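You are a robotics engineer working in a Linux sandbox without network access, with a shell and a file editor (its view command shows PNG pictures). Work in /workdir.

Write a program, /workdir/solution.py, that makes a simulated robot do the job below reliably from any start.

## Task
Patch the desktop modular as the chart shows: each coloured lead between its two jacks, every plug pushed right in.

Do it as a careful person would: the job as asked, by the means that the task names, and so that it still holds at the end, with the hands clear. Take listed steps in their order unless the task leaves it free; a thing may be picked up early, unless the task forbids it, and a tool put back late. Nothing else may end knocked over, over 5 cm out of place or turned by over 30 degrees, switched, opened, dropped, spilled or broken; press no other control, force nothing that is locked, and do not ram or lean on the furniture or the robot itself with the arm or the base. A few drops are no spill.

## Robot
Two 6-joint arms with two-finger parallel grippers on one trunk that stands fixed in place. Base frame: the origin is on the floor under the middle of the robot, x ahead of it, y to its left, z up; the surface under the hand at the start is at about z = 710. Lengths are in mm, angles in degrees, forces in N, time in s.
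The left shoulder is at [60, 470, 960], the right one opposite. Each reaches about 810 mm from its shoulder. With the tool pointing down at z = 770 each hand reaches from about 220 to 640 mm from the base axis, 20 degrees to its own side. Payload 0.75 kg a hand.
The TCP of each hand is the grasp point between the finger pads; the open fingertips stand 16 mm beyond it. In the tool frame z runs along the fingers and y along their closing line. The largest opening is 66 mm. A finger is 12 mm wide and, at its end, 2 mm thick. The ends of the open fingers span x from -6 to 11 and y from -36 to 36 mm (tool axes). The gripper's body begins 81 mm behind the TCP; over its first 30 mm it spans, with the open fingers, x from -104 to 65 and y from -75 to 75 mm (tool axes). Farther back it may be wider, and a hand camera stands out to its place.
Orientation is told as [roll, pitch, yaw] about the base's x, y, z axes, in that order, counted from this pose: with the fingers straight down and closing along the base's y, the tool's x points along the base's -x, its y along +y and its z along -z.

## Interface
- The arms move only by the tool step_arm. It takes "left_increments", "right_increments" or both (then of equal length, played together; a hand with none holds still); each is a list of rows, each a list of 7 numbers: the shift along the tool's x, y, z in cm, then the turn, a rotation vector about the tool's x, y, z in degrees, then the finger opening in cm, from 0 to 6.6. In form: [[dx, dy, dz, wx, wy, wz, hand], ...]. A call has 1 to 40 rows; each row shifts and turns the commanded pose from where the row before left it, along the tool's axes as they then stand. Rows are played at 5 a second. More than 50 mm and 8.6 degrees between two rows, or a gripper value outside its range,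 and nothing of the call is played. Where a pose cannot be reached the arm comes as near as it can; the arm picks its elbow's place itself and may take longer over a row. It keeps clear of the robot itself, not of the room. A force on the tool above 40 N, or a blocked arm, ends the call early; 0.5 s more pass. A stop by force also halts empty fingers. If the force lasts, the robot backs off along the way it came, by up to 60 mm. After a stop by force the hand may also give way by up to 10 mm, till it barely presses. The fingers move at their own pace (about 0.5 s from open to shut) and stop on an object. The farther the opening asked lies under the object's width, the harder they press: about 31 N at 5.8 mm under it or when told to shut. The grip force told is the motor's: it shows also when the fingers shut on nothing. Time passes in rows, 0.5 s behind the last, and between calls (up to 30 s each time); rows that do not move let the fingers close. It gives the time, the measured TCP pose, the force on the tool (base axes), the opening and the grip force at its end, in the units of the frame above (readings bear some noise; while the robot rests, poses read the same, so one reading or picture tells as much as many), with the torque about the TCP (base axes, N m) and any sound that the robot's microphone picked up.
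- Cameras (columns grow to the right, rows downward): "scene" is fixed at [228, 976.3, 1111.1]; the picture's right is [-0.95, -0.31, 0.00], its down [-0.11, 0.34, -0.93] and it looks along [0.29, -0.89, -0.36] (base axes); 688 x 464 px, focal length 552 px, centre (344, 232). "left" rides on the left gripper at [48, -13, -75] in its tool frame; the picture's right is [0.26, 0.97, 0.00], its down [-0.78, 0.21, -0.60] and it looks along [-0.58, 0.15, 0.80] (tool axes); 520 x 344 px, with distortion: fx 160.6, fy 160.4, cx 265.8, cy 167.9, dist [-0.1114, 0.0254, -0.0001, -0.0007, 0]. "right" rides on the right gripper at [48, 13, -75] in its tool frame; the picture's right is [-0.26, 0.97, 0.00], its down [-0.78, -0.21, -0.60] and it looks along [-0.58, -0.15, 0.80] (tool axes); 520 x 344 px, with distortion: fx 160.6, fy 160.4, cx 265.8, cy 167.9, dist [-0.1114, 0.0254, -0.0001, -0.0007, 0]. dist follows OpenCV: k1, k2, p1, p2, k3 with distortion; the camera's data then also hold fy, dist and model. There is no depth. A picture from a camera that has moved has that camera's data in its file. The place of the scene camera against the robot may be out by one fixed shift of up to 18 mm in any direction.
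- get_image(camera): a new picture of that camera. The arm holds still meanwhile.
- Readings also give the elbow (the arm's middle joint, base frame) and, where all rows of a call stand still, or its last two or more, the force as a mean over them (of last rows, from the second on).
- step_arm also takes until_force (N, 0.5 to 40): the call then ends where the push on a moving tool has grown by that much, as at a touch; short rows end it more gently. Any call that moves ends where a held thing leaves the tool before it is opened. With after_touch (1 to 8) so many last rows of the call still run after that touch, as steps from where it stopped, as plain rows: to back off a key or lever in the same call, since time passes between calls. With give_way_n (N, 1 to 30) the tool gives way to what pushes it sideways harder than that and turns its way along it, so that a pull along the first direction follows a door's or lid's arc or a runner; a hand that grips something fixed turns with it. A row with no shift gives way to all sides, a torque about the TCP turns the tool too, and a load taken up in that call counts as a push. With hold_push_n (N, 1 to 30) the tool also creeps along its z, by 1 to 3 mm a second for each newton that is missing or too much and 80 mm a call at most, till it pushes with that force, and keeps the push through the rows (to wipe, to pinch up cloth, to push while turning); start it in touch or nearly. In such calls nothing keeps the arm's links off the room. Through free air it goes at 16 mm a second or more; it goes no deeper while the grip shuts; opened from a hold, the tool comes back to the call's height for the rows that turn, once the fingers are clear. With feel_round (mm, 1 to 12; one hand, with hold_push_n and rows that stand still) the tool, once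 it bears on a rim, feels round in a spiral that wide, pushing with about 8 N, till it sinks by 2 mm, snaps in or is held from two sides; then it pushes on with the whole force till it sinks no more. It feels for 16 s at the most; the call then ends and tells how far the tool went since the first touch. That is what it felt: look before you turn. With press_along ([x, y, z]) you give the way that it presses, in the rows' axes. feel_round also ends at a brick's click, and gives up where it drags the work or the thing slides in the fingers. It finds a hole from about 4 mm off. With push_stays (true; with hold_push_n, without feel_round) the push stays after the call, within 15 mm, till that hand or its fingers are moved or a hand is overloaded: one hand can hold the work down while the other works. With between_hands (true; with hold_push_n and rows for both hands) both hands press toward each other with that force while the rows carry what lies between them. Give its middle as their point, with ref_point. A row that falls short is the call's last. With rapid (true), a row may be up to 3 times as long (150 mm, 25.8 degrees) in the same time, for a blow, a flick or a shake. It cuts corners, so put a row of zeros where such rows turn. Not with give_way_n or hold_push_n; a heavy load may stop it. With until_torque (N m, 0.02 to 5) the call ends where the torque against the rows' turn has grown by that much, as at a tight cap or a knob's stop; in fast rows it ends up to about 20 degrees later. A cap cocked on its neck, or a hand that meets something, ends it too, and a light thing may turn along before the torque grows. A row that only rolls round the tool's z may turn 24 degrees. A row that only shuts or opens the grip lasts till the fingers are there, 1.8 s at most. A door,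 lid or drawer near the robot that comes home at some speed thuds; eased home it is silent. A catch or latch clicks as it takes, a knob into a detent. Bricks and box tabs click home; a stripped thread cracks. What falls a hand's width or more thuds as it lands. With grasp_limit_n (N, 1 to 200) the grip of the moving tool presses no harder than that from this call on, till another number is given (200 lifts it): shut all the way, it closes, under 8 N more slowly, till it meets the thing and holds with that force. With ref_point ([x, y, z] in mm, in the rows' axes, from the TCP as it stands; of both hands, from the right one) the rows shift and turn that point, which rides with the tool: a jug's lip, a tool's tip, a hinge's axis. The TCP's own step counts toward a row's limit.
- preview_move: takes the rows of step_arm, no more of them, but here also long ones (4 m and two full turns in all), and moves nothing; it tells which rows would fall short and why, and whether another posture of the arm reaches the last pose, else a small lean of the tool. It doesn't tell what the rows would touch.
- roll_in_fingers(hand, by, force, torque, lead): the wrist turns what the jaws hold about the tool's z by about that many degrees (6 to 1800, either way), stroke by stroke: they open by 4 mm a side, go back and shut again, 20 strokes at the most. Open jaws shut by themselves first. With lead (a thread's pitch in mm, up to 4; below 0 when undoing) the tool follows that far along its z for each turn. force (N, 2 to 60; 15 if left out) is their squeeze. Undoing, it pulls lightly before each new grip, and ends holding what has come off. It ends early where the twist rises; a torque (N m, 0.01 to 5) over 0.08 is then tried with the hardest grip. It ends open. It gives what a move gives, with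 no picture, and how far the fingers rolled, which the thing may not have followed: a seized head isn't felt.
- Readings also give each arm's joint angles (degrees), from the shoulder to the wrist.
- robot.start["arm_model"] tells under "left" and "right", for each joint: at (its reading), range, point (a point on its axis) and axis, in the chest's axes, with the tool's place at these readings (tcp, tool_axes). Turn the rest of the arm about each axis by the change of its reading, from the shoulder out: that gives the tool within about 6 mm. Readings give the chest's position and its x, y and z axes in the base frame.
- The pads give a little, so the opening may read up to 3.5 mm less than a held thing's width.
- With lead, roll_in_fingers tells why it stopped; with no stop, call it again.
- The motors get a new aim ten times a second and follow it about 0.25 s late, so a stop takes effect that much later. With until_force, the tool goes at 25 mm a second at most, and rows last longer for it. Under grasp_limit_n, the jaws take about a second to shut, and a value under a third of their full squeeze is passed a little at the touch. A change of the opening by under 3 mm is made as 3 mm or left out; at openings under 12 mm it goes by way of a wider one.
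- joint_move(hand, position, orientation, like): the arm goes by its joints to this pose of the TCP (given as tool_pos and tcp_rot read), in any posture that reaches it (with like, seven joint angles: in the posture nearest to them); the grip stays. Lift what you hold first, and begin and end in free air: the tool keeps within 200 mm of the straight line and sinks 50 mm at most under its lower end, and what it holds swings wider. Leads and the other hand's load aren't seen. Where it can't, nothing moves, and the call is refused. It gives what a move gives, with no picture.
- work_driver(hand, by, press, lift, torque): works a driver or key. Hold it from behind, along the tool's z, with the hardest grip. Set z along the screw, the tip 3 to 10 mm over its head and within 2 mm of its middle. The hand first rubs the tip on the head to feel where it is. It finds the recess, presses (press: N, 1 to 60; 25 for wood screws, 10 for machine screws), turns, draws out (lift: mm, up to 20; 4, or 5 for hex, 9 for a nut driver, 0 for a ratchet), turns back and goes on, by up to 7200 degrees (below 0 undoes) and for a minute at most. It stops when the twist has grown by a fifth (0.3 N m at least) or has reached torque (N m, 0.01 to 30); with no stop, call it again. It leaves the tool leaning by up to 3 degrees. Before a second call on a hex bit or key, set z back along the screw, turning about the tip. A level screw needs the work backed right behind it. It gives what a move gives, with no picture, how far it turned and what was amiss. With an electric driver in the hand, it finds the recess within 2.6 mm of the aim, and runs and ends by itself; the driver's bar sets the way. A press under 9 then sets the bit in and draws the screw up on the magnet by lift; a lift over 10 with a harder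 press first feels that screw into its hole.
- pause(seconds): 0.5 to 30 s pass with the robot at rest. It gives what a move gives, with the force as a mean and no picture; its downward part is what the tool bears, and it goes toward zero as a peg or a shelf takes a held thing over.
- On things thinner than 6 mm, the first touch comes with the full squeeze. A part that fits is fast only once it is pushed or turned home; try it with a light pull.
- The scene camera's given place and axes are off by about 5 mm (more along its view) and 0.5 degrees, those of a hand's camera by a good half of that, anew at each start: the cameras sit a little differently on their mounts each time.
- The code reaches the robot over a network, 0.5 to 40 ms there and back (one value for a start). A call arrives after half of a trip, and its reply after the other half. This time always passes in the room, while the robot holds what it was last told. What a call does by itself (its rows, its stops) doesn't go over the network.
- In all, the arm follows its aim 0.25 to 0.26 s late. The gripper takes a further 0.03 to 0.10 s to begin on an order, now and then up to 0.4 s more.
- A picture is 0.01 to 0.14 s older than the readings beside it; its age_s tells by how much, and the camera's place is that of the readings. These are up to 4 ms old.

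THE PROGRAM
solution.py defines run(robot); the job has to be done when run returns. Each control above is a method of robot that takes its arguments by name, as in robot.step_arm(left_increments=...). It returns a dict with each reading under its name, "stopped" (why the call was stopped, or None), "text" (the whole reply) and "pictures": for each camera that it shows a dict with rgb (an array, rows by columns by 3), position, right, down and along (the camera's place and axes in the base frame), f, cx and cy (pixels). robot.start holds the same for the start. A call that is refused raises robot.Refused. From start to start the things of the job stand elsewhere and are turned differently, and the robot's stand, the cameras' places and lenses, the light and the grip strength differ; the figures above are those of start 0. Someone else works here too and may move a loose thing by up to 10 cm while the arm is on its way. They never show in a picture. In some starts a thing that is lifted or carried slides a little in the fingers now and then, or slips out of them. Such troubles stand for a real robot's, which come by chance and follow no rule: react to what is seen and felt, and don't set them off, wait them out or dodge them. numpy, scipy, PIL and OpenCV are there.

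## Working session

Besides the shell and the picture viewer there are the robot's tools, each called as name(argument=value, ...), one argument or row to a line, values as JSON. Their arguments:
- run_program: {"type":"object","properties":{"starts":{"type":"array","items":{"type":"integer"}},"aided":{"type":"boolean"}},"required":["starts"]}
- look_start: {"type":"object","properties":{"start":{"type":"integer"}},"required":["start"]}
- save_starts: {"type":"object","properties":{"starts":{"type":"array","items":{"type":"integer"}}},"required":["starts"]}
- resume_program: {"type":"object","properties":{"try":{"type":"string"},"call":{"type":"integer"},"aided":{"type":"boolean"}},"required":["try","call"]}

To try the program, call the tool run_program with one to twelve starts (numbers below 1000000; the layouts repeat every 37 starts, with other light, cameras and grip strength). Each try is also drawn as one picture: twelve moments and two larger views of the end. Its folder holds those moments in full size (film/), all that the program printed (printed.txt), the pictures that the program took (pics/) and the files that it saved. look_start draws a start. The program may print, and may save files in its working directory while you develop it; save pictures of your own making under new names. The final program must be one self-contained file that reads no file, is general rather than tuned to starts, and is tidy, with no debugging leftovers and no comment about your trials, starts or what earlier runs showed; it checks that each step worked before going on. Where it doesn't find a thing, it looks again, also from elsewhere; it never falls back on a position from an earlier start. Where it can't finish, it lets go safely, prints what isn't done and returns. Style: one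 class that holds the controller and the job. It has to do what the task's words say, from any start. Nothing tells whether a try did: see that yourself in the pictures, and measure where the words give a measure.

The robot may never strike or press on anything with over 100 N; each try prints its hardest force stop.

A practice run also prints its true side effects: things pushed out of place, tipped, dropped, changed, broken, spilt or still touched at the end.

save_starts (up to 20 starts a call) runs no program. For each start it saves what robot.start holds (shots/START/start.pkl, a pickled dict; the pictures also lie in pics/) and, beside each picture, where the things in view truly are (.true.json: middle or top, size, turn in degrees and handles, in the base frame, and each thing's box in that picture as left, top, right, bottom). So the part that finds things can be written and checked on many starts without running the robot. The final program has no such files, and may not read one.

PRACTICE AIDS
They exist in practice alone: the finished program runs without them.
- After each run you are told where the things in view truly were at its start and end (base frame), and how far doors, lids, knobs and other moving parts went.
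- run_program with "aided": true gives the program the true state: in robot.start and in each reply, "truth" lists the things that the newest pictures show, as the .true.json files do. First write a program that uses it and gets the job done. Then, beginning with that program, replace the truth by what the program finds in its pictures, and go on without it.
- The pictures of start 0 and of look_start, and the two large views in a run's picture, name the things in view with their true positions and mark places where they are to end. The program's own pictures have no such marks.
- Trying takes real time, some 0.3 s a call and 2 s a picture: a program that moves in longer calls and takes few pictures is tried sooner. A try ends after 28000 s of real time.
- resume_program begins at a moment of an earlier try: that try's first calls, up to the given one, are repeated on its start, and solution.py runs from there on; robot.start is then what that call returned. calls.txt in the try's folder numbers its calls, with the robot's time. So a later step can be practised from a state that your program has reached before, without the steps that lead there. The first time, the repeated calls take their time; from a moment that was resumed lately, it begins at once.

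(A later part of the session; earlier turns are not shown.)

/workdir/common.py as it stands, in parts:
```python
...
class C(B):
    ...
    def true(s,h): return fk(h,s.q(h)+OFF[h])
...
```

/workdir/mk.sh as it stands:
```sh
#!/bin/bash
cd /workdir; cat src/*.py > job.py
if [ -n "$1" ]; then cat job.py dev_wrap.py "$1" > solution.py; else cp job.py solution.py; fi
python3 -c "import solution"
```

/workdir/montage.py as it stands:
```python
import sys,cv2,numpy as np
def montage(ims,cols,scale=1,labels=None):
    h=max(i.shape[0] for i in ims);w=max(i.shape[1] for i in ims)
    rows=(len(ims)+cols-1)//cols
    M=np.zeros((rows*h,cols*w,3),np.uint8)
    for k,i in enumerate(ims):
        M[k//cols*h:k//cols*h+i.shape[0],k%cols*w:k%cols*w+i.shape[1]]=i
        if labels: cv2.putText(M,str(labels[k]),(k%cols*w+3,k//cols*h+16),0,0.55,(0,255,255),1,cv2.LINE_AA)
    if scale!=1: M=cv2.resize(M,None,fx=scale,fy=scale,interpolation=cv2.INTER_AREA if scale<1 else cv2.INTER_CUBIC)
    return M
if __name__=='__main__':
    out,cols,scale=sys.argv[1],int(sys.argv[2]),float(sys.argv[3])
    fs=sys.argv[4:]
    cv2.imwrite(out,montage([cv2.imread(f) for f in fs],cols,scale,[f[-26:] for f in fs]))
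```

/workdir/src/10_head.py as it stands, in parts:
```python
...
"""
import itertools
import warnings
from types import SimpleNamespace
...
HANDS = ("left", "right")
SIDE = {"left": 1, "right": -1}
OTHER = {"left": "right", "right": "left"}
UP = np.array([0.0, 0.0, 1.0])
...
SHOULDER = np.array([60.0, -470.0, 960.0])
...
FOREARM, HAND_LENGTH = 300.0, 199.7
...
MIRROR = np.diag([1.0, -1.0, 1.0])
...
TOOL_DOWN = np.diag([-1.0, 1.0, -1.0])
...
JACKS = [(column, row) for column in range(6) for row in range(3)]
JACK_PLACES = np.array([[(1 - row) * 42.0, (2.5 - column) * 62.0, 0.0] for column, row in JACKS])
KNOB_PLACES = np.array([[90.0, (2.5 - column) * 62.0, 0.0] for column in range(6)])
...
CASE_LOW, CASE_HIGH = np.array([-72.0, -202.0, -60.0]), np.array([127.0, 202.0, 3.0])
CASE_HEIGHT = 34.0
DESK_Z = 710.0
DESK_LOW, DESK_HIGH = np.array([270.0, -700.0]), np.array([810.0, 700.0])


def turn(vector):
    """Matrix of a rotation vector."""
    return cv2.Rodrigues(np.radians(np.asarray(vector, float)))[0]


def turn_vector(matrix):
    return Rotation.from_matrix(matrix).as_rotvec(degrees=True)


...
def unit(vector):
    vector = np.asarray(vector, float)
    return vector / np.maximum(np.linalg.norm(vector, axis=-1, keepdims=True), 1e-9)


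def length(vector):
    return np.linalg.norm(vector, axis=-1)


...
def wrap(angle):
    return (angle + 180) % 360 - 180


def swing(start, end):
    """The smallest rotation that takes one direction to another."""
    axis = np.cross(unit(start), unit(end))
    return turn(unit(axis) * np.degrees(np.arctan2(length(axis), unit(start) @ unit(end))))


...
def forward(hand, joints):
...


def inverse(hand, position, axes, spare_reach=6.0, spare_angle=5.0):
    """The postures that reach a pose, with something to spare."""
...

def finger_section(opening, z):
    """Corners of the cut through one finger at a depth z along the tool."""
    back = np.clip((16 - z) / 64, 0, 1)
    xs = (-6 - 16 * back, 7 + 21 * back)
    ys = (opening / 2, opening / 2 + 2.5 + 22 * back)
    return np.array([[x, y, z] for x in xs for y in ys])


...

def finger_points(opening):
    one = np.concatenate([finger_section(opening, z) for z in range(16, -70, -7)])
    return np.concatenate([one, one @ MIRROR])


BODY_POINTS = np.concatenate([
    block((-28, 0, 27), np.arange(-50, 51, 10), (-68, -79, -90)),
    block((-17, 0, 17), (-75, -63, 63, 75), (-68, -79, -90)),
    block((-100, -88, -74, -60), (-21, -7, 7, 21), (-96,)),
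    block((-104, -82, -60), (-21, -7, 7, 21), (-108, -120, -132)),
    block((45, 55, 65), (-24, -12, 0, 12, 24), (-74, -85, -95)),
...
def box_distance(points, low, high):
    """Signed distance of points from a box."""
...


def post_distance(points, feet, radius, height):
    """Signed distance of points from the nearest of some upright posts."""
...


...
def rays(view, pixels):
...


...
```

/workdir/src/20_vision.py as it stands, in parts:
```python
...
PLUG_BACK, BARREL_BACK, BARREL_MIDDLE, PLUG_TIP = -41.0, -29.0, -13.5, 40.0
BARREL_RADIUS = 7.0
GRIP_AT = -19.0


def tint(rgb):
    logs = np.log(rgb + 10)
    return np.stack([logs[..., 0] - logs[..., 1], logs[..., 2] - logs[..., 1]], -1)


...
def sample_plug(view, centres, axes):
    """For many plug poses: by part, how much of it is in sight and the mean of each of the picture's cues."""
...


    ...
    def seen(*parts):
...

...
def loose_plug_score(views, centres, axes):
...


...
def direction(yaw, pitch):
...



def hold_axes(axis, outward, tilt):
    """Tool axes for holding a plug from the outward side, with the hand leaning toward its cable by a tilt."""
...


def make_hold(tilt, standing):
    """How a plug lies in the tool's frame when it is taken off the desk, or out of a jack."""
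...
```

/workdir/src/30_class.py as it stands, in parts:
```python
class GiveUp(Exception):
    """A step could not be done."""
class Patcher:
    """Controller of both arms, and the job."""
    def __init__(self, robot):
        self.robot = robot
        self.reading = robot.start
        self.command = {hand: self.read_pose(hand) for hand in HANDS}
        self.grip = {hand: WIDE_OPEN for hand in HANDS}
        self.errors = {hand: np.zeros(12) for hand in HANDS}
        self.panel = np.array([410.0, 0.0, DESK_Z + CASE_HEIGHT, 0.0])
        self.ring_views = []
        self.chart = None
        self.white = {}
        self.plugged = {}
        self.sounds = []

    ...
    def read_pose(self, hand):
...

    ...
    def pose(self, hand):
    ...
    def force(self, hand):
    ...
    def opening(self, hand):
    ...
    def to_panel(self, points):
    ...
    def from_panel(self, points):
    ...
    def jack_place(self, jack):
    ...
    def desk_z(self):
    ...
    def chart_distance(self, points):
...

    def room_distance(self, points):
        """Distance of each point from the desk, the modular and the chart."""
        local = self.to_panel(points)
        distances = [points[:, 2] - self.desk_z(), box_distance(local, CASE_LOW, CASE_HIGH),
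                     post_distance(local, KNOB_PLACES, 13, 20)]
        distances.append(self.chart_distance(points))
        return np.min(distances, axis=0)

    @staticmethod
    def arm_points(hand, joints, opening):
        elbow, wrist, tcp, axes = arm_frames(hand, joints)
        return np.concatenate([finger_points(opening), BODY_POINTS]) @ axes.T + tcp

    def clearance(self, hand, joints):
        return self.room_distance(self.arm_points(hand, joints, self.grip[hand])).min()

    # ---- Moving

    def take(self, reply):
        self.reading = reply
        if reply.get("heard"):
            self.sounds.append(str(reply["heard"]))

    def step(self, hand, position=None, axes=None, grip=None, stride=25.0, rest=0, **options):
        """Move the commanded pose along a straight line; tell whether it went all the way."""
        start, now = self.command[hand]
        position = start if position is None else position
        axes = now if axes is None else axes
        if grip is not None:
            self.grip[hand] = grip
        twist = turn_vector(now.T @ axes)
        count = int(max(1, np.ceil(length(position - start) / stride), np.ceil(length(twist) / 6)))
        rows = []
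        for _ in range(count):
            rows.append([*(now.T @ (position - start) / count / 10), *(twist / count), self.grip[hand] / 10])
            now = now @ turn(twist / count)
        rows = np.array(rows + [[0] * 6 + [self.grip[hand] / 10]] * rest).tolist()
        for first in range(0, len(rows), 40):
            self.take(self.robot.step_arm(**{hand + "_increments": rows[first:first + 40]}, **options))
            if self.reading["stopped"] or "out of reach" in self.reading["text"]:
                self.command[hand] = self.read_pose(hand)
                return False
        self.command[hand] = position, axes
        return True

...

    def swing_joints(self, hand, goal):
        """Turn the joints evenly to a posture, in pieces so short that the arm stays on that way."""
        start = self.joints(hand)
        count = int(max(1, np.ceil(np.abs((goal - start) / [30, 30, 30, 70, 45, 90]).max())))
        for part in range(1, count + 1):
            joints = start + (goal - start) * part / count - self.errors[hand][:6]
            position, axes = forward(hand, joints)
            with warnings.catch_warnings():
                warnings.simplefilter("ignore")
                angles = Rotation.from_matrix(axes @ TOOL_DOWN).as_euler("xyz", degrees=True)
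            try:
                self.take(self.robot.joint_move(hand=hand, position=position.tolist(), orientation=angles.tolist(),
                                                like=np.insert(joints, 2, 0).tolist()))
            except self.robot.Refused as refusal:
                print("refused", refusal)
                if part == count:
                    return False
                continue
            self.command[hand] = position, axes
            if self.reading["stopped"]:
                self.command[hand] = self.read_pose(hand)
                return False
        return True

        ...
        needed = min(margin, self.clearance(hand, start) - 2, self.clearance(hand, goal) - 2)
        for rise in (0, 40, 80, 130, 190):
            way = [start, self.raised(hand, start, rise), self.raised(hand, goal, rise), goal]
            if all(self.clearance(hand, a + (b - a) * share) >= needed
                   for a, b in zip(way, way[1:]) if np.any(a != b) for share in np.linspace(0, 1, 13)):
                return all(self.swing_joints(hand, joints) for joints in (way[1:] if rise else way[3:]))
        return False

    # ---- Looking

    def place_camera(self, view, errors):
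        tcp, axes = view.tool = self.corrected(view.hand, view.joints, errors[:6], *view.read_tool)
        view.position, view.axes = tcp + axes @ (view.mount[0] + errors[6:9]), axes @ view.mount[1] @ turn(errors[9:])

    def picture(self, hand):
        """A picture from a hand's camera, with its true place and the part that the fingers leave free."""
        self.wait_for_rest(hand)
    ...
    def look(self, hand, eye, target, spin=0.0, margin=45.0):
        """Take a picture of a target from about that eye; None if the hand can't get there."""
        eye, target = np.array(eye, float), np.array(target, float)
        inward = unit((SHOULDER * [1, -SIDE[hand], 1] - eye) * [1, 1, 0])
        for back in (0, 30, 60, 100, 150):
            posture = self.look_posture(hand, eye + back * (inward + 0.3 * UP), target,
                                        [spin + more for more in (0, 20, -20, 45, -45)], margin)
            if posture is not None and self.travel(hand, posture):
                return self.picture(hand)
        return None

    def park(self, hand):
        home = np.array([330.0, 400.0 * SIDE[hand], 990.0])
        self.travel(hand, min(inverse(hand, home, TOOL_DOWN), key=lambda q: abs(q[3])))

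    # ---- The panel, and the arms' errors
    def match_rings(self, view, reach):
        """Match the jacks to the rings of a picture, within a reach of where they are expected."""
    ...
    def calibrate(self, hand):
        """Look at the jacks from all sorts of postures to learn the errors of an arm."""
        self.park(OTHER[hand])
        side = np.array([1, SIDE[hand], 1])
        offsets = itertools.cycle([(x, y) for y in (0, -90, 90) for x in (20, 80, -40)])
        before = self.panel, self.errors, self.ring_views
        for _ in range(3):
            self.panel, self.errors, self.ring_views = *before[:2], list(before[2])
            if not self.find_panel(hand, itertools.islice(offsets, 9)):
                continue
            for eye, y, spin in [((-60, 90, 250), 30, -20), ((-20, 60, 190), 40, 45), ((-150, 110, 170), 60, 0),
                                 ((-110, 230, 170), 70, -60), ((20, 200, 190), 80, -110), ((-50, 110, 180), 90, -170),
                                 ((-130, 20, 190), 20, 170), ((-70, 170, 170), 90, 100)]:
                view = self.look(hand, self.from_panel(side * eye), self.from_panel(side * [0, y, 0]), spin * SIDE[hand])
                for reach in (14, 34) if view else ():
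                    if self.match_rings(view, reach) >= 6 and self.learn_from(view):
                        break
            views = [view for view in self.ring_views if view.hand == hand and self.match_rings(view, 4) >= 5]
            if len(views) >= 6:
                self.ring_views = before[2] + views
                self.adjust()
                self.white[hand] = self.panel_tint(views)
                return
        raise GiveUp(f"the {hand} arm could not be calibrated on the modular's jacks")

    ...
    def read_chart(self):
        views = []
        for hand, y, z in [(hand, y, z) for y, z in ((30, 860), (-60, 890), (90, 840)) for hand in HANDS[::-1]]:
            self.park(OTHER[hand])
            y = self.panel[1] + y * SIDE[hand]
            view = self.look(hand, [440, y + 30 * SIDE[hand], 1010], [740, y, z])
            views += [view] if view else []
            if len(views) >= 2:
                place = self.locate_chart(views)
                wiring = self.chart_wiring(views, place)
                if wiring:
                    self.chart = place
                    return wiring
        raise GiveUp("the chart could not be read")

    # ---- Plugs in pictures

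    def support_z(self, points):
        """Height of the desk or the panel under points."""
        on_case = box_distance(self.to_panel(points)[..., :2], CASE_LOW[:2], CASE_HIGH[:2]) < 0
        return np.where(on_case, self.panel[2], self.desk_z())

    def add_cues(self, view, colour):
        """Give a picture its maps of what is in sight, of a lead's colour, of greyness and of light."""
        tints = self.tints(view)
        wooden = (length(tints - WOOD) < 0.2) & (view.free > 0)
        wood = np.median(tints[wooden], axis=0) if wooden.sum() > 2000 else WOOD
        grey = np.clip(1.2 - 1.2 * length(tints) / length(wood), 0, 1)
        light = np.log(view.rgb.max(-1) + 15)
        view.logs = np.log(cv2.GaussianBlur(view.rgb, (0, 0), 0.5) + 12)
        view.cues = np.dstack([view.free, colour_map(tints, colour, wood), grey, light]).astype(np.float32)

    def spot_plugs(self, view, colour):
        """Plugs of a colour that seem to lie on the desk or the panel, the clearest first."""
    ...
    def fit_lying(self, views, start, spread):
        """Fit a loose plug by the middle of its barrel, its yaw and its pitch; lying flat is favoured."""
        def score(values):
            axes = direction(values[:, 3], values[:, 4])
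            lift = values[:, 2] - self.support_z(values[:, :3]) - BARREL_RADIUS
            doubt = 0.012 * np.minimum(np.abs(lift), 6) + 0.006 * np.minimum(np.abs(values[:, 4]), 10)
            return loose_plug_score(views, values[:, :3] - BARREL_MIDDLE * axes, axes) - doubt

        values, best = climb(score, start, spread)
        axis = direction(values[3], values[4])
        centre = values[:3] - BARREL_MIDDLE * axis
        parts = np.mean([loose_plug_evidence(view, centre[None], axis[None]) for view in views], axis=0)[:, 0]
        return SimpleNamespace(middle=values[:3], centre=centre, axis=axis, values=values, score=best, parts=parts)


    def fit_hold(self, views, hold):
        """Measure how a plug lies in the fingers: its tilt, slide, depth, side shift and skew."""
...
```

View /workdir/v/a.png

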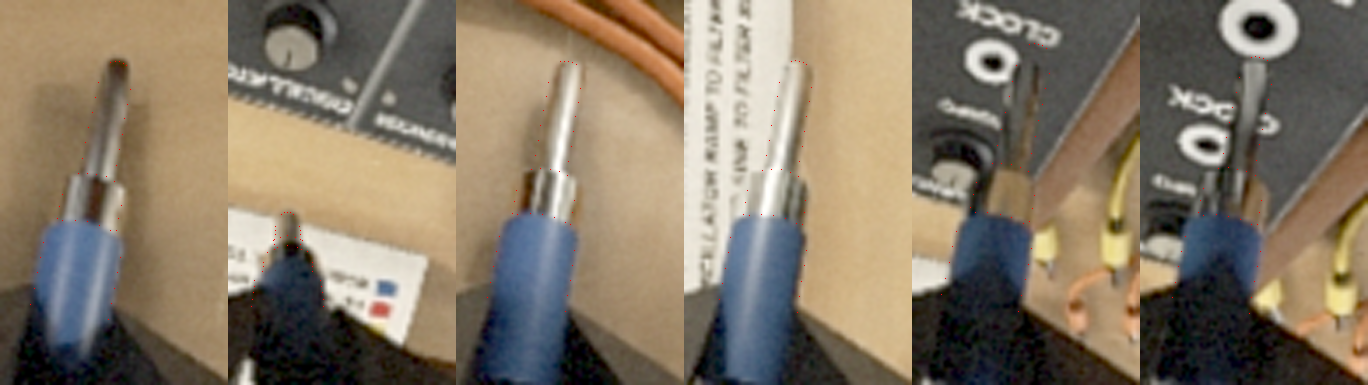

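```bash
cd /workdir && python3 - <<'E'
s=open('src/10_head.py').read()
s=s.replace('''DESK_Z = 710.0
''','''DESK_Z = 710.0
STAND_LOW, STAND_HIGH = np.array([-400.0, -750.0, 0.0]), np.array([200.0, 750.0, 835.0])
''')
s=s.replace('''def finger_points(opening):
    one = np.concatenate([finger_section(opening, z) for z in range(16, -70, -7)])
    return np.concatenate([one, one @ MIRROR])
''','''@functools.lru_cache
def finger_points(opening):
    corners = np.concatenate([finger_section(opening, z) for z in range(16, -70, -7)])
    one = np.concatenate([corners, corners * [0, 1, 1]])
    return np.concatenate([one, one @ MIRROR])
''').replace("import itertools\n","import functools\nimport itertools\n")
s=s.replace('''def finger_section(''','''def placed(hand, joints, position):
    """The posture with the same wrist angles whose TCP is nearest to a position."""
    joints = np.array(joints, float)
    for _ in range(8):
        tcp = forward(hand, joints)[0]
        if length(position - tcp) < 1:
            break
        slopes = np.column_stack([forward(hand, joints + change)[0] - tcp for change in np.eye(6)[:3]])
        joints[:3] += np.clip(np.linalg.solve(slopes.T @ slopes + 0.1 * np.eye(3), slopes.T @ (position - tcp)), -15, 15)
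        joints[:3] = np.clip(joints[:3], [-170, -95, 22], [170, 65, 170])
    return joints


def finger_section(''')
open('src/10_head.py','w').write(s)

s=open('src/20_vision.py').read()
s=s.replace("GRIP_AT = -19.0\n",'''GRIP_AT = -19.0
PLUG_POINTS = np.arange(-40, 41, 10.0)
# How deep the tip is in a jack when the plug rests on the contact spring, and when it is home.
RESTING, HOME = 19.0, 30.0
# How far apart two jacks may be for one lead, and how far from a jack a lead's loose end can stay.
LEAD_SPAN, LEAD_DRAG = 275.0, 310.0
''')
open('src/20_vision.py','w').write(s)

s=open('src/30_class.py').read()
k=s.index("    # ---- Plugs in pictures"); open('src/40_plugs.py','w').write(s[k:]); s=s[:k]
s=s.replace('''        self.plugged = {}
''','''        self.held = {hand: None for hand in HANDS}
        self.parked = set()
        self.wiring = {}
        self.standing = {}
        self.seated = set()
        self.last_seen = {}
        self.setbacks = collections.Counter()
''')
a=s.index("    def room_distance"); b=s.index("    # ---- Moving")
s=s[:a]+'''    def room_distance(self, points, but=None):
        """Distance of each point from the furniture, the modular, the chart and the plugs in all jacks but one."""
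        local = self.to_panel(points)
        distances = [points[:, 2] - self.desk_z(), box_distance(points, STAND_LOW, STAND_HIGH), self.chart_distance(points),
                     box_distance(local, CASE_LOW, CASE_HIGH), post_distance(local, KNOB_PLACES, 13, 20),
                     self.plug_distance(points, but)]
        return np.min(distances, axis=0)

    def plug_distance(self, points, but=None, radius=BARREL_RADIUS, rise=0.0):
        """Distance of each point from the plugs in the jacks, or from a wider space for their cables."""
        jacks = [jack for jack in self.standing if jack != but]
        if not jacks:
            return np.full(len(points), 1000.0)
        heights = [PLUG_TIP - PLUG_BACK - self.depth_in(jack) + rise for jack in jacks]
        return post_distance(self.to_panel(points), JACK_PLACES[[JACKS.index(jack) for jack in jacks]], radius, heights)

    def depth_in(self, jack):
        return HOME if jack in self.seated else RESTING

    def clearance(self, hand, joints):
        """How far a hand and what it holds are from everything else."""
        tcp, axes = forward(hand, joints)
        hold = self.held[hand]
        load = [hold.centre + PLUG_POINTS[:, None] * hold.axis] if hold else []
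        points = np.concatenate([finger_points(self.grip[hand]), BODY_POINTS] + load)
        return self.room_distance(points @ axes.T + tcp).min()

'''+s[b:]
s=s.replace('''            self.grip[hand] = grip
''','''            self.grip[hand] = grip
        self.parked.discard(hand)
''')
a=s.index("    def swing_joints"); b=s.index("    # ---- Looking")
s=s[:a]+'''    def shift(self, hand, change, **options):
        return self.step(hand, self.command[hand][0] + change, **options)

    def relax(self, hand):
        """Stop pressing: command the pose that the hand is in."""
        position, axes = self.read_pose(hand)
        self.step(hand, position, axes, rest=1)

    def point_of(self, hand, point):
        tcp, axes = self.pose(hand)
        return tcp + axes @ point

    def nudge(self, hand, point, change, axes, share=1.0):
        """Shift a point of the tool, and turn the tool about it by a share of the way to some axes."""
        position, commanded = self.command[hand]
        now = self.pose(hand)[1]
        twist = turn(share * turn_vector(axes @ now.T))
        return self.step(hand, position + change + now @ point - twist @ now @ point, twist @ commanded, rest=1)

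    def guide(self, hand, point, target, axes, tolerance=1.5):
        """Bring a point of the tool to a target in free air, making up for the joints' sag and friction."""
        for attempt in range(5):
            miss = target - self.point_of(hand, point)
            if attempt and length(miss) < tolerance:
                break
            if not self.nudge(hand, point, miss, axes) or length(self.force(hand)) > 28:
                self.relax(hand)
                break
        return length(target - self.point_of(hand, point)) < max(6, 2 * tolerance)

    def sink(self, hand, point, aim, axes, depth, lag):
        """Lower a point of the tool onto an aim and up to a depth past it, until it lags behind its command.

        Gives how far past the aim it came, and the force reading of free motion.
        """
        forces, commanded = [self.force(hand)], None
        for _ in range(30):
            miss = aim - self.point_of(hand, point)
            if miss[2] < -8 or commanded is None:
                commanded = miss[2]
                forces.append(self.force(hand))
            if miss[2] >= depth or commanded - miss[2] > lag:
                break
            down = np.clip(-miss[2] - 6, 3, 6)
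            commanded += down
            if not self.nudge(hand, point, [*(0.7 * miss[:2] * (miss[2] < -1)), -down], axes, 0.4):
                break
        return aim[2] - self.point_of(hand, point)[2], np.mean(forces[-2:], axis=0)

    def swing_to(self, hand, joints):
        """Go to a posture near the present one, by the joints."""
        joints = joints - self.errors[hand][:6]
        position, axes = forward(hand, joints)
        with warnings.catch_warnings():
            warnings.simplefilter("ignore")
            angles = Rotation.from_matrix(axes @ TOOL_DOWN).as_euler("xyz", degrees=True)
        try:
            self.take(self.robot.joint_move(hand=hand, position=position.tolist(), orientation=angles.tolist(),
                                            like=np.insert(joints, 2, 0).tolist()))
        except self.robot.Refused:
            return False
        self.parked.discard(hand)
        self.command[hand] = self.read_pose(hand) if self.reading["stopped"] else (position, axes)
        return not self.reading["stopped"]

    def way_over(self, hand, start, goal, level, back):
        """Postures that take the TCP up to a level, straight across as the wrist turns evenly, and down."""
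        ends = [forward(hand, joints)[0] for joints in (start, goal)]
        tops = [end + max(level - end[2], 0) * UP for end in ends]
        count = int(max(2, np.ceil(np.abs((goal - start) / [7, 7, 7, 14, 10, 18]).max())))
        return [placed(hand, start + (goal - start) * share,
                       tops[0] + (tops[1] - tops[0]) * share - [back * np.sin(np.pi * share), 0, 0])
                for share in np.linspace(0, 1, count + 1)]

    def travel(self, hand, goal, margin=40.0):
        """Go to a posture through free air, by the lowest way that keeps a margin."""
        for attempt in range(3):
            start = self.joints(hand)
            ways = [self.way_over(hand, start, goal, level, back)
                    for level, back in ((0, 0), (860, 0), (900, 0), (900, 50), (940, 0), (950, 70), (1000, 40), (1060, 80))]
            rooms = [min(margin + 20 * attempt, *(self.clearance(hand, joints) for joints in way)) for way in ways]
            if max(rooms) < 10:
                return False
            way = [start] + ways[int(np.argmax(rooms))] + [goal]
            corners, last = (1, len(way) - 2), start
            for index, joints in enumerate(way[1:-1], 1):
                far = np.abs((way[index + 1] - last) / [21, 21, 21, 43, 31, 55]).max() > 1
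                if far or (index in corners and min(np.abs(joints - last).max(), np.abs(joints - goal).max()) > 1.5):
                    if not self.swing_to(hand, joints):
                        break
                    last = joints
            else:
                if self.swing_to(hand, goal):
                    return True
        return False

'''+s[b:]
s=s.replace('''        home = np.array([330.0, 400.0 * SIDE[hand], 990.0])
        self.travel(hand, min(inverse(hand, home, TOOL_DOWN), key=lambda q: abs(q[3])))
''','''        home = np.array([330.0, 430.0 * SIDE[hand], 990.0])
        if hand not in self.parked and self.travel(hand, min(inverse(hand, home, TOOL_DOWN), key=lambda q: abs(q[3]))):
            self.parked.add(hand)
''')
s=s.replace('''        eye, target = np.array(eye, float), np.array(target, float)
''','''        self.park(OTHER[hand])
        eye, target = np.array(eye, float), np.array(target, float)
''').replace('''        self.park(OTHER[hand])
        side =''','''        side =''').replace('''            self.park(OTHER[hand])
            y = self.panel[1]''','''            y = self.panel[1]''')
open('src/30_class.py','w').write(s)
s=open('src/10_head.py').read().replace("import functools\n","import collections\nimport functools\n"); open('src/10_head.py','w').write(s)
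E
cat >> src/40_plugs.py <<'E'

    def standing_centre(self, jack):
        return self.jack_place(jack) + (PLUG_TIP - self.depth_in(jack)) * UP

    def loose_plugs(self, view, colour):
        """The loose plugs of a colour in a picture, without any that line up with one in a jack."""
        stands = [self.standing_centre(jack) - BARREL_MIDDLE * UP for jack in self.jacks_with(colour)]
        return [plug for plug in self.spot_plugs(view, colour)
                if all(length(np.cross(unit(plug.middle - view.position), stand - view.position)) > 14 for stand in stands)]

    def jacks_with(self, colour):
        return [jack for jack in self.standing if self.standing[jack] == colour]

    def look_down(self, spot, height, aside=0.0):
        """A picture of a spot on the desk, taken by the hand on its side."""
        hand = "left" if spot[1] > 0 else "right"
        target = np.array([spot[0], spot[1], self.desk_z()])
        return self.look(hand, target + [-30, aside * SIDE[hand], height], target, margin=35)

    def search(self, colour):
        """Yield the loose plugs of a colour that each of ever more pictures shows, likely places first."""
        side = 1 if self.last_seen.get(colour, [[0, 1]])[0][1] > 0 else -1
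        spots = list(self.last_seen.get(colour, [])) + [self.jack_place(jack) + [40, 230 * side, 0] for jack in self.jacks_with(colour)]
        spots += [(x, y * sign) for sign in (side, -side) for x, y in
                  ((640, 290), (620, 480), (480, 300), (460, 480), (580, 110), (400, 110), (340, 330), (720, 380))]
        for spot in spots:
            view = self.look_down(spot, 260)
            if view is None:
                continue
            for other in set(self.wiring) - set(self.last_seen) - {colour}:
                for plug in self.loose_plugs(view, other)[:1]:
                    self.last_seen[other] = [plug.centre]
            plugs = self.loose_plugs(view, colour)
            if plugs:
                yield view, plugs

    def find_plugs(self, colour):
        """The loose plugs of a lead, each seen from two sides."""
        wanted = 2 - len(self.jacks_with(colour))
        for first, guesses in self.search(colour):
            for aside in (90, -90):
                second = self.look_down(guesses[0].centre, 200, aside)
                if second is None:
                    continue
                self.add_cues(second, colour)
                plugs = [self.fit_pair(first, second, guess) for guess in guesses[:wanted + 1]]
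                plugs = sorted((plug for plug in plugs if plug), key=lambda plug: -plug.score)[:wanted]
                if plugs:
                    self.last_seen[colour] = [plug.centre for plug in plugs]
                    return plugs
        raise GiveUp(f"a plug of the {colour} lead was not found")

    def fit_pair(self, first, second, guess):
        """Fit a loose plug to two pictures, flat on its support or higher up along the first line of sight."""
        up_sight = (first.position - guess.middle) / (first.position - guess.middle)[2]
        lowest = self.desk_z() + BARREL_RADIUS - guess.middle[2]
        starts = np.array([[*(guess.middle + rise * up_sight), guess.values[3], pitch]
                           for rise in np.arange(lowest, 50, 3) for pitch in (-36, -24, -12, 0, 12, 24, 36)])
        axes = direction(starts[:, 3], starts[:, 4])
        best = starts[loose_plug_score([first, second], starts[:, :3] - BARREL_MIDDLE * axes, axes).argmax()]
        flat = self.fit_lying([second], guess.values, (4, 4, 0, 3, 0))
        if flat.score > 1.0 and length(flat.middle - guess.middle) < 5 and abs(wrap(flat.values[3] - guess.values[3])) < 5:
            return flat
        plug = self.fit_lying([first, second], best, (3, 3, 3, 5, 7))
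        return plug if plug.score > 0.8 and plug.parts[0] > 0.25 and plug.parts[3] > 0.8 else None

    def ring_offset(self, view, jack):
        """How far a picture shows a jack from where it is expected (None if it can't tell), and if its ring is bare."""
        if not self.match_rings(view, 8):
            return None, False
        sights = rays(view, view.pixels)
        places = self.from_panel(JACK_PLACES[view.jacks])
        offsets = view.position + sights * (self.panel[2] - view.position[2]) / sights[:, 2:] - places
        weights = sights[:, 2] ** 4 / (25 + length(places - self.jack_place(jack))) ** 2
        return weights @ offsets / weights.sum(), JACKS.index(jack) in view.jacks

    def measure_standing(self, views, jack, colour):
        """How much higher than home a jack's plug stands, and how clearly it is seen."""
        rises = np.arange(-5, 22, 0.5)
        centres = self.jack_place(jack) + (PLUG_TIP - HOME + rises[:, None]) * UP
        scores, paints = 0, []
        for view in views:
            self.add_cues(view, colour)
            offset = self.ring_offset(view, jack)[0]
            sight, paint, _, _ = sample_plug(view, centres + (0 if offset is None else offset), np.tile(-UP, (len(rises), 1)))
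            paints.append(paint["barrel"] * sight["barrel"])
            scores = scores + sight["barrel"] * (paint["barrel"] - 0.33 * paint["collar"] - 0.33 * paint["relief"])
        return rises[np.argmax(scores)], np.max(paints, axis=0)[np.argmax(scores)]
E
cat > src/50_plan.py <<'E'

    # ---- Choosing how to move a plug

    def rate_way(self, hand, axes, positions, opening, but=None, tips_touch=False):
        """Rate a straight approach through some TCP positions: (merit, postures at its start), or None."""
        postures = [inverse(hand, position, axes, 10) for position in positions]
        if not all(postures):
            return None
        starts = []
        for way in ([min(found, key=lambda q: np.abs(q - start).sum()) for found in postures] for start in postures[0]):
            bend = np.abs(np.array(way)[:, 4]).min()
            if bend > 9 and np.abs(np.diff(way, axis=0)).max() < 45:
                starts.append(way[0])
        if not starts:
            return None
        local = np.concatenate([finger_points(opening), BODY_POINTS])
        spare = 9.0 * tips_touch * (local[:, 2:] > 0) * UP
        points = np.concatenate([local @ axes.T + position + spare for position in positions[-2:]])
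        room = self.room_distance(points, but).min()
        if room < 2:
            return None
        cables = self.plug_distance(points, but, 30, 35)
        stretch = length(positions[-1] - HAND_LENGTH * axes[:, 2] - SHOULDER * [1, -SIDE[hand], 1])
        merit = (min(room, 12) / 12 + 0.6 * min(bend, 28) / 28 - 0.5 * np.clip((stretch - 530) / 60, 0, 1)
                 + 0.5 * np.tanh(np.minimum(cables, 0).mean() / 1.5))
        return merit, starts

    def jack_approach(self, hand, jack, hold, opening=14.0):
        """The best way for a hand with a hold to come down on a jack, or None."""
        best, place = None, self.jack_place(jack)
        depth = HOME if self.wiring_colour(jack) else RESTING
        for azimuth in range(60, 301, 10):
            axes = hold_axes(-UP, direction(azimuth, 0.0), hold.values[0])
            axes = swing(axes @ hold.axis, -UP) @ axes
            tcp = place - axes @ (hold.centre + PLUG_TIP * hold.axis)
            rating = self.rate_way(hand, axes, [tcp + rise * UP for rise in (60, 5, -depth - 4)], opening, jack)
            if rating:
                merit = rating[0] - 0.1 * abs(azimuth - 180) / 90 - 0.4 * self.setbacks[hand, jack, azimuth // 30]
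                if best is None or merit > best.merit:
                    best = SimpleNamespace(merit=merit, axes=axes, postures=rating[1], mark=(hand, jack, azimuth // 30))
        return best

    def wiring_colour(self, jack):
        return next((colour for colour, jacks in self.wiring.items() if jack in jacks), None)

    @staticmethod
    def desk_way(plug, tilt, roll):
        """Hold, tool axes and TCP positions for taking a loose plug."""
        hold = make_hold(tilt, False)
        outward = turn(roll * plug.axis) @ unit(UP - plug.axis * plug.axis[2])
        axes = hold_axes(plug.axis, outward, tilt)
        tcp = plug.centre - axes @ hold.centre
        return hold, axes, [tcp + 55 * UP - 25 * plug.axis, tcp + 22 * UP, tcp]

    def desk_grasps(self, plug):
        """For each hand and tilt, the best way to take a loose plug."""
        for hand, tilt in itertools.product(HANDS, (45, 40, 33, 25, 15, 3)):
            options = []
            for roll in (0, 10, -10, 20, -20):
                hold, axes, positions = self.desk_way(plug, tilt, roll)
                rating = self.rate_way(hand, axes, positions, 26.0, tips_touch=True)
                if rating:
                    mark = hand, plug.colour, tilt, roll
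                    options.append(SimpleNamespace(hand=hand, plug=plug, jack=None, hold=hold, roll=roll, mark=mark, postures=rating[1],
                                                   merit=rating[0] - (roll / 20) ** 2 - 0.4 * self.setbacks[mark]))
            if options:
                yield max(options, key=lambda option: option.merit)

    def jack_grasps(self, jack):
        """For each hand and tilt, the best way to take a plug that stands in a jack."""
        for hand, tilt in itertools.product(HANDS, (54, 46, 36)):
            hold = make_hold(tilt, True)
            approach = self.jack_approach(hand, jack, hold, 26.0)
            if approach:
                yield SimpleNamespace(hand=hand, plug=None, jack=jack, hold=hold, **vars(approach))

    def drag_risk(self, plug, jack):
        """From 0 to 1, how likely a loose plug is dragged to an awkward place when its lead goes to a jack."""
        offset = (plug.centre - self.jack_place(jack)) * [1, 1, 0]
        if length(offset) < LEAD_DRAG - 30:
            return 0.0
        place = self.jack_place(jack) + unit(offset) * min(length(offset), LEAD_DRAG)
        beside_case = box_distance(self.to_panel(place)[:2], CASE_LOW[:2], CASE_HIGH[:2])
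        room = min(beside_case, self.chart_distance(place * [1, 1, 0] + self.desk_z() * UP))
        return float(np.clip((130 - room) / 80, 0, 1))

    def destinations(self, colour, source, partner):
        """Jacks that a plug may go to next, with the number of moves that its lead still needs from there.

        The plug is loose or stands in the source jack; its partner is a loose plug, a jack or unknown.
        """
        @functools.lru_cache
        def hands_at(jack):
            return {hand for hand in HANDS if any(self.jack_approach(hand, jack, make_hold(tilt, True), 26.0) for tilt in (46, 36))}

        def moves(jack, target):
            return 0 if jack == target else 1 if hands_at(jack) & hands_at(target) else 2

        costs = {}
        for jack in JACKS:
            if jack in self.standing:
                continue
            for target, other in itertools.permutations(self.wiring[colour]):
                if target in self.seated:
                    continue
                cost = moves(jack, target) + 0.6 * self.setbacks[jack] + 10 * (not hands_at(jack) and jack != target)
                if isinstance(partner, tuple):
                    span = length(self.jack_place(jack) - self.jack_place(partner))
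                    cost += moves(partner, other) + 20 * (span > LEAD_SPAN and jack != target) + (span / LEAD_SPAN) ** 2 / 4
                elif partner:
                    distance = length(partner.centre - self.jack_place(jack))
                    cost += 1.7 * self.drag_risk(partner, jack) + distance / 1000
                costs[jack] = min(cost, costs.get(jack, cost))
        return sorted(((cost, jack) for jack, cost in costs.items() if cost < 10 and jack != source))

    def plan_move(self, colour):
        """The best next move for a lead: a grasp, and the jack to take the plug to."""
        jacks = self.jacks_with(colour)
        if len(jacks) < 2:
            plugs = self.find_plugs(colour)
            sources = [(self.desk_grasps(plug), None, (jacks + [other for other in plugs if other is not plug] + [plug])[0])
                       for plug in plugs]
        else:
            sources = [(self.jack_grasps(jack), jack, other) for jack, other in itertools.permutations(jacks)
                       if jack not in self.seated]
        best, least = None, np.inf
        for grasps, source, partner in sources:
            grasps = sorted(grasps, key=lambda grasp: -grasp.merit)
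            if source in self.wiring[colour] and grasps:
                return grasps[0], source, partner
            for cost, jack in self.destinations(colour, source, partner) if grasps else ():
                for grasp in grasps:
                    part = cost - 0.4 * grasp.merit
                    approach = part - 0.4 * 1.6 < least and self.jack_approach(grasp.hand, jack, grasp.hold)
                    if approach and part - 0.4 * approach.merit < least:
                        best, least = (grasp, jack, partner), part - 0.4 * approach.merit
        return best
E
cat > src/60_job.py <<'E'

    # ---- Handling plugs

    def travel_to_any(self, hand, postures):
        self.park(OTHER[hand])
        now = self.joints(hand)
        return any(self.travel(hand, posture) for posture in sorted(postures, key=lambda q: np.abs(q - now).sum()))

    def close_on_barrel(self, hand):
        """Shut the fingers; if it isn't a barrel that they hold, open them again."""
        self.step(hand, grip=0.0, rest=4)
        if 10.5 < self.opening(hand) < 15:
            return True
        self.step(hand, grip=26.0, rest=3)
        return False

    def view_of_hold(self, hand, colour):
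        view = self.picture(hand)
        self.add_cues(view, colour)
        return view

    def check_hold(self, hand, views):
        """Measure the hold anew, and tell whether the plug is still in the fingers."""
        self.held[hand] = self.fit_hold(views, self.held[hand])
        return 10 < self.opening(hand) < 16 and self.held[hand].paint > 0.15

    def take_loose(self, grasp, colour):
        """Pick a plug off the desk or the panel."""
        hand, plug, tilt = grasp.hand, grasp.plug, grasp.hold.values[0]
        self.step(hand, grip=26.0)
        hold, axes, positions = self.desk_way(plug, tilt, grasp.roll)
        if not (self.travel_to_any(hand, grasp.postures) and self.guide(hand, np.zeros(3), positions[0], axes, 4)):
            return False
        plug = self.fit_lying([self.view_of_hold(hand, colour)], plug.values, (5, 5, 0, 4, 0))
        if plug.score < 0.8 or length(plug.centre - grasp.plug.centre) > 14:
            return False
        hold, axes, positions = self.desk_way(plug, tilt, grasp.roll)
        aim = positions[-1] + axes @ hold.pad
        if self.guide(hand, hold.pad, aim + 22 * UP, axes, 2.5):
            if self.sink(hand, hold.pad, aim, axes, 7, 4.5)[0] > -7 and self.close_on_barrel(hand):
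                self.held[hand] = hold
        self.relax(hand)
        self.shift(hand, 70 * UP, stride=15)
        return bool(self.held[hand]) and self.check_hold(hand, [self.view_of_hold(hand, colour)])

    def grip_standing(self, grasp, colour):
        """Close the fingers on a plug that stands in a jack."""
        hand, jack, hold, axes = grasp.hand, grasp.jack, grasp.hold, grasp.axes
        outward = unit(-axes[:, 2] * [1, 1, 0])
        aim = self.standing_centre(jack) - GRIP_AT * UP
        self.step(hand, grip=26.0)
        if not (self.travel_to_any(hand, grasp.postures) and self.guide(hand, hold.pad, aim + 22 * UP + 22 * outward, axes, 3)):
            return False
        view = self.picture(hand)
        rise, paint = self.measure_standing([view], jack, colour)
        if paint < 0.2:
            del self.standing[jack]
            self.shift(hand, 50 * UP)
            return False
        offset = self.ring_offset(view, jack)[0]
        aim = self.jack_place(jack) + (PLUG_TIP - HOME + rise - GRIP_AT) * UP + (0 if offset is None else offset)
        if (self.guide(hand, hold.pad, aim + 3 * UP + 18 * outward, axes, 2.5) and self.guide(hand, hold.pad, aim, axes)
                and self.close_on_barrel(hand)):
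            self.held[hand] = hold
            return True
        self.withdraw(hand)
        return False

    def withdraw(self, hand):
        """Let go of a plug in a jack and back away from it."""
        self.relax(hand)
        self.step(hand, grip=26.0, rest=2)
        self.held[hand] = None
        self.shift(hand, -35 * self.pose(hand)[1][:, 2] + 5 * UP, stride=12)
        self.shift(hand, 45 * UP, stride=15)

    def take_standing(self, grasp, colour):
        """Draw a plug out of the jack in which it rests."""
        if not self.grip_standing(grasp, colour):
            return False
        del self.standing[grasp.jack]
        self.shift(grasp.hand, 30 * UP, stride=6)
        self.shift(grasp.hand, 45 * UP, stride=15)
        return self.check_hold(grasp.hand, [self.view_of_hold(grasp.hand, colour)])

    def tip_of(self, hand):
        return self.held[hand].centre + PLUG_TIP * self.held[hand].axis

    def upright(self, hand, axes):
        return swing(axes @ self.held[hand].axis, -UP) @ axes

    def enter_jack(self, hand, jack, colour):
        """Bring the held plug's tip into a jack. Gives the tool axes and the free force reading, or None."""
        approach = self.jack_approach(hand, jack, self.held[hand])
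        if not approach or not self.travel_to_any(hand, approach.postures):
            return None
        axes, place = approach.axes, self.jack_place(jack)
        probes = [(0, 0)] + [radius * direction(angle, 0.0)[:2] for radius, step in ((3, 60), (5.5, 45)) for angle in range(0, 360, step)]
        for number, probe in enumerate(probes):
            if number in (0, 1, 4, 7, 11):
                views = []
                for height in (45, 24):
                    if not self.guide(hand, self.tip_of(hand), place + height * UP, axes, 3):
                        return None
                    views.append(self.view_of_hold(hand, colour))
                if not self.check_hold(hand, views) or (axes @ self.held[hand].axis) @ -UP < np.cos(np.radians(12)):
                    return None
                axes = self.upright(hand, axes)
                offset, bare = self.ring_offset(views[-1], jack)
                aim = place + (0 if offset is None else offset)
            tip, spot = self.tip_of(hand), aim + [*probe, 0]
            if not self.guide(hand, tip, spot + 16 * UP, axes):
                break
            depth, free = self.sink(hand, tip, spot, axes, 9, 7)
            if depth > 5:
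                return axes, free
            self.relax(hand)
            self.shift(hand, 15 * UP)
        self.setbacks[approach.mark] += 1
        return None

    def push_in(self, hand, jack, axes, free, home):
        """Push the held plug down its jack, yielding sideways: to the contact spring, or until it snaps home."""
        self.sounds = []
        for _ in range(45):
            load = self.force(hand) - free
            depth = self.jack_place(jack)[2] - self.point_of(hand, self.tip_of(hand))[2]
            if not home and (depth > RESTING or (depth > RESTING - 5 and load[2] > 6)):
                return True
            if load[2] > 32 or depth > HOME + 9 or not self.nudge(hand, self.tip_of(hand), [*(0.15 * load[:2]), -2], axes, 0.3):
                break
            if any("snap" in sound for sound in self.sounds):
                self.shift(hand, -3 * UP, rest=1)
                break
        return any("snap" in sound for sound in self.sounds)

    def put_down(self, hand):
        """Lay whatever a hand holds on the desk or the panel below it."""
        if self.held[hand] and self.opening(hand) > 3:
            tcp, axes = self.pose(hand)
            room = self.clearance(hand, self.joints(hand))
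            self.shift(hand, -max(room - 8, 0) * UP, stride=15)
        self.step(hand, grip=40.0, rest=3)
        self.held[hand] = None
        self.shift(hand, 70 * UP, stride=15)

    def move_plug(self, grasp, jack, colour):
        """Take a plug to a jack: home if it belongs there, else only so far that it stands."""
        hand, home = grasp.hand, jack in self.wiring[colour]
        if grasp.jack == jack:
            entered = self.grip_standing(grasp, colour) and (grasp.axes, self.force(hand))
        elif (self.take_standing if grasp.jack else self.take_loose)(grasp, colour):
            entered = self.enter_jack(hand, jack, colour) or (self.opening(hand) > 10 and self.enter_jack(hand, jack, colour))
            self.setbacks[jack] += not entered
        else:
            entered = None
        if not entered:
            self.setbacks[grasp.mark] += 1
            if self.held[hand]:
                self.put_down(hand)
            return
        self.standing[jack] = colour
        if self.push_in(hand, jack, *entered, home) and home:
            self.seated.add(jack)
        self.withdraw(hand)

    # ---- The job

    def patch_lead(self, colour):
        for _ in range(12):
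            if self.seated.issuperset(self.wiring[colour]):
                return
            move = self.plan_move(colour)
            if move is None:
                break
            self.move_plug(*move[:2], colour)
        raise GiveUp(f"the {colour} lead could not be plugged in")

    def patch(self):
        for hand in HANDS:
            self.calibrate(hand)
        self.wiring = self.read_chart()
        for colour in ("yellow", "purple", "green", "orange", "red", "blue"):
            self.patch_lead(colour)
        for hand in HANDS:
            self.park(hand)


def run(robot):
    Patcher(robot).patch()
E
sed -i 's/return SimpleNamespace(middle=values\[:3\], centre=centre, axis=axis, values=values, score=best, parts=parts)/return SimpleNamespace(middle=values[:3], centre=centre, axis=axis, values=values, score=best, parts=parts,\n                               colour=views[0].colour)/; s/        view.logs = np.log/        view.colour = colour\n        view.logs = np.log/' src/40_plugs.py
cat > t_plan.py <<'E'
from dl import *
import json,time
class R: start={h+k:v for h in HANDS for k,v in (('_tool_pos',[400,0,900]),('_tcp_rot',[0,0,0]))}
W={'yellow':[(0,1),(1,0)],'green':[(0,2),(4,0)],'red':[(1,2),(3,0)],'blue':[(2,2),(3,1)],'orange':[(3,2),(5,0)],'purple':[(4,2),(5,1)]}
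def things(n):
    T=[]
    for f in glob.glob(f'shots/{n}/pics/*.true.json'):
        for t in json.load(open(f))['things']:
            if all(t['name']!=u['name'] or length(np.array(t['centre'])-u['centre'])>5 for u in T): T.append(t)
    return T
for n in map(int,sys.argv[1:]):
    t0=time.time(); b0,V=load(f'runs/011_start{n}'); b=Patcher(R); b.panel=b0.panel; b.chart=(max(b.panel[0]+190,620),b.panel[1],0); b.wiring=W
    T=things(n); P={c:[SimpleNamespace(centre=np.array([*t['centre'][:2],b.desk_z()+t['centre'][2]-710]),axis=direction((t['yaw']+180)%180-90,0.),colour=c) for t in T if t['name']==c+' patch plug'] for c in W}
    b.find_plugs=lambda c:P[c]; out=[]
    for c in ("yellow", "purple", "green", "orange", "red", "blue"):
        if len(P[c])<2:
            out.append(c+'?'); b.seated|=set(W[c]); b.standing.update({j:c for j in W[c]}); continue
        s=c[0].upper()+':'
        for k in range(7):
            if b.seated.issuperset(W[c]): break
            m=b.plan_move(c)
            if not m: s+=' FAIL'; break
            g,j,_=m; ap=b.jack_approach(g.hand,j,g.hold)
            if g.jack: del b.standing[g.jack]
            else:
                P[c]=[p for p in P[c] if p is not g.plug]
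            for p in P[c]:
                o=(p.centre-b.jack_place(j))*[1,1,0]
                if length(o)>310: p.centre=np.array([*(b.jack_place(j)+310*unit(o))[:2],b.desk_z()+7]); p.axis=unit(o)
            b.standing[j]=c
            if j in W[c]: b.seated.add(j)
            s+=f" {g.hand[0]}{g.hold.values[0]:.0f}{'' if g.jack else '/%d'%g.roll}>{j[0]}{j[1]}({g.merit:.1f},{ap.merit:.1f})"
        out.append(s)
    print(n,b.panel.round(),round(time.time()-t0),'s',' | '.join(out))
E
./mk.sh && python3 t_plan.py 0 1 2 3 4 5
```

```text
0 [393.  58. 743.  -3.] 17 s Y: l25/0>01(1.4,1.5) l33/0>10(1.1,1.6) | P: r15/0>51(1.4,1.4) r45/0>42(1.2,1.6) | green? | O: l40/0>00(1.4,1.5) l40/-10>32(0.7,1.6) l54>50(1.4,0.2) | red? | B: l45/0>22(1.4,1.6) l15/0>00(1.4,1.5) l54>31(1.4,1.3)
1 [462.   6. 743.  -0.] 21 s Y: l25/0>01(1.3,1.6) l33/-10>10(0.2,1.6) | P: r25/0>51(1.4,1.6) r25/10>42(0.8,1.6) | G: r45/0>40(1.1,1.4) r25/0>02(1.2,1.1) | O: l25/0>00(1.4,1.5) l40/0>11(1.4,1.6) l36>32(1.4,1.6) r36>50(1.4,1.5) | red? | B: l45/0>22(1.3,1.6) l15/0>00(1.4,1.5) l54>31(1.4,1.1)
2 [411. -53. 742.   5.] 17 s Y: l33/0>10(1.2,1.6) l45/0>01(0.9,1.6) | P: r45/0>51(1.2,1.6) r25/0>42(1.0,1.4) | G: r33/0>40(1.1,1.5) r45/10>02(0.9,1.6) | O: l15/0>00(1.4,1.5) l40/0>32(1.4,1.6) r54>50(0.6,1.4) | red? | B: l45/0>22(1.3,1.6) l15/0>00(1.4,1.5) l54>31(1.4,1.1)
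3 [461.  -5. 745.   4.] 17 s Y: l45/0>01(1.3,1.6) l45/-10>10(0.7,1.6) | P: r45/0>51(1.4,1.6) r15/10>42(0.9,1.4) | G: r45/0>40(1.3,1.3) r15/0>02(1.4,1.4) | O: l15/0>00(1.4,1.5) l15/0>11(1.4,1.6) l36>32(1.4,1.6) r36>50(1.5,1.4) | red? | B: l40/0>22(1.0,1.6) l15/0>00(1.4,1.5) l54>31(1.4,1.2)
4 [ 439. -105.  739.    2.] 14 s Y: l45/0>01(1.4,1.6) l33/-20>10(-0.4,1.5) | purple? | G: r25/0>50(1.2,1.5) r15/20>02(-0.3,1.4) r36>40(1.4,1.5) | O: l15/0>00(1.4,1.5) l15/0>32(1.4,1.3) r54>50(0.9,1.4) | red? | B: l33/0>22(1.4,1.6) l15/0>00(1.1,1.5) r54>31(0.9,1.1)
5 [485. -52. 744.   2.] 15 s Y: l25/0>01(1.3,1.6) l33/0>10(1.0,1.6) | P: r25/0>51(1.3,1.6) r15/10>42(0.9,1.5) | G: r33/0>40(1.2,1.4) r33/0>02(1.2,1.5) | O: l25/0>00(1.4,1.5) l25/0>11(1.4,1.6) l36>32(1.4,1.5) r36>50(1.6,1.5) | red? | B: l45/0>22(1.3,1.6) l15/0>00(1.4,1.5) l46>31(1.4,0.5)
```

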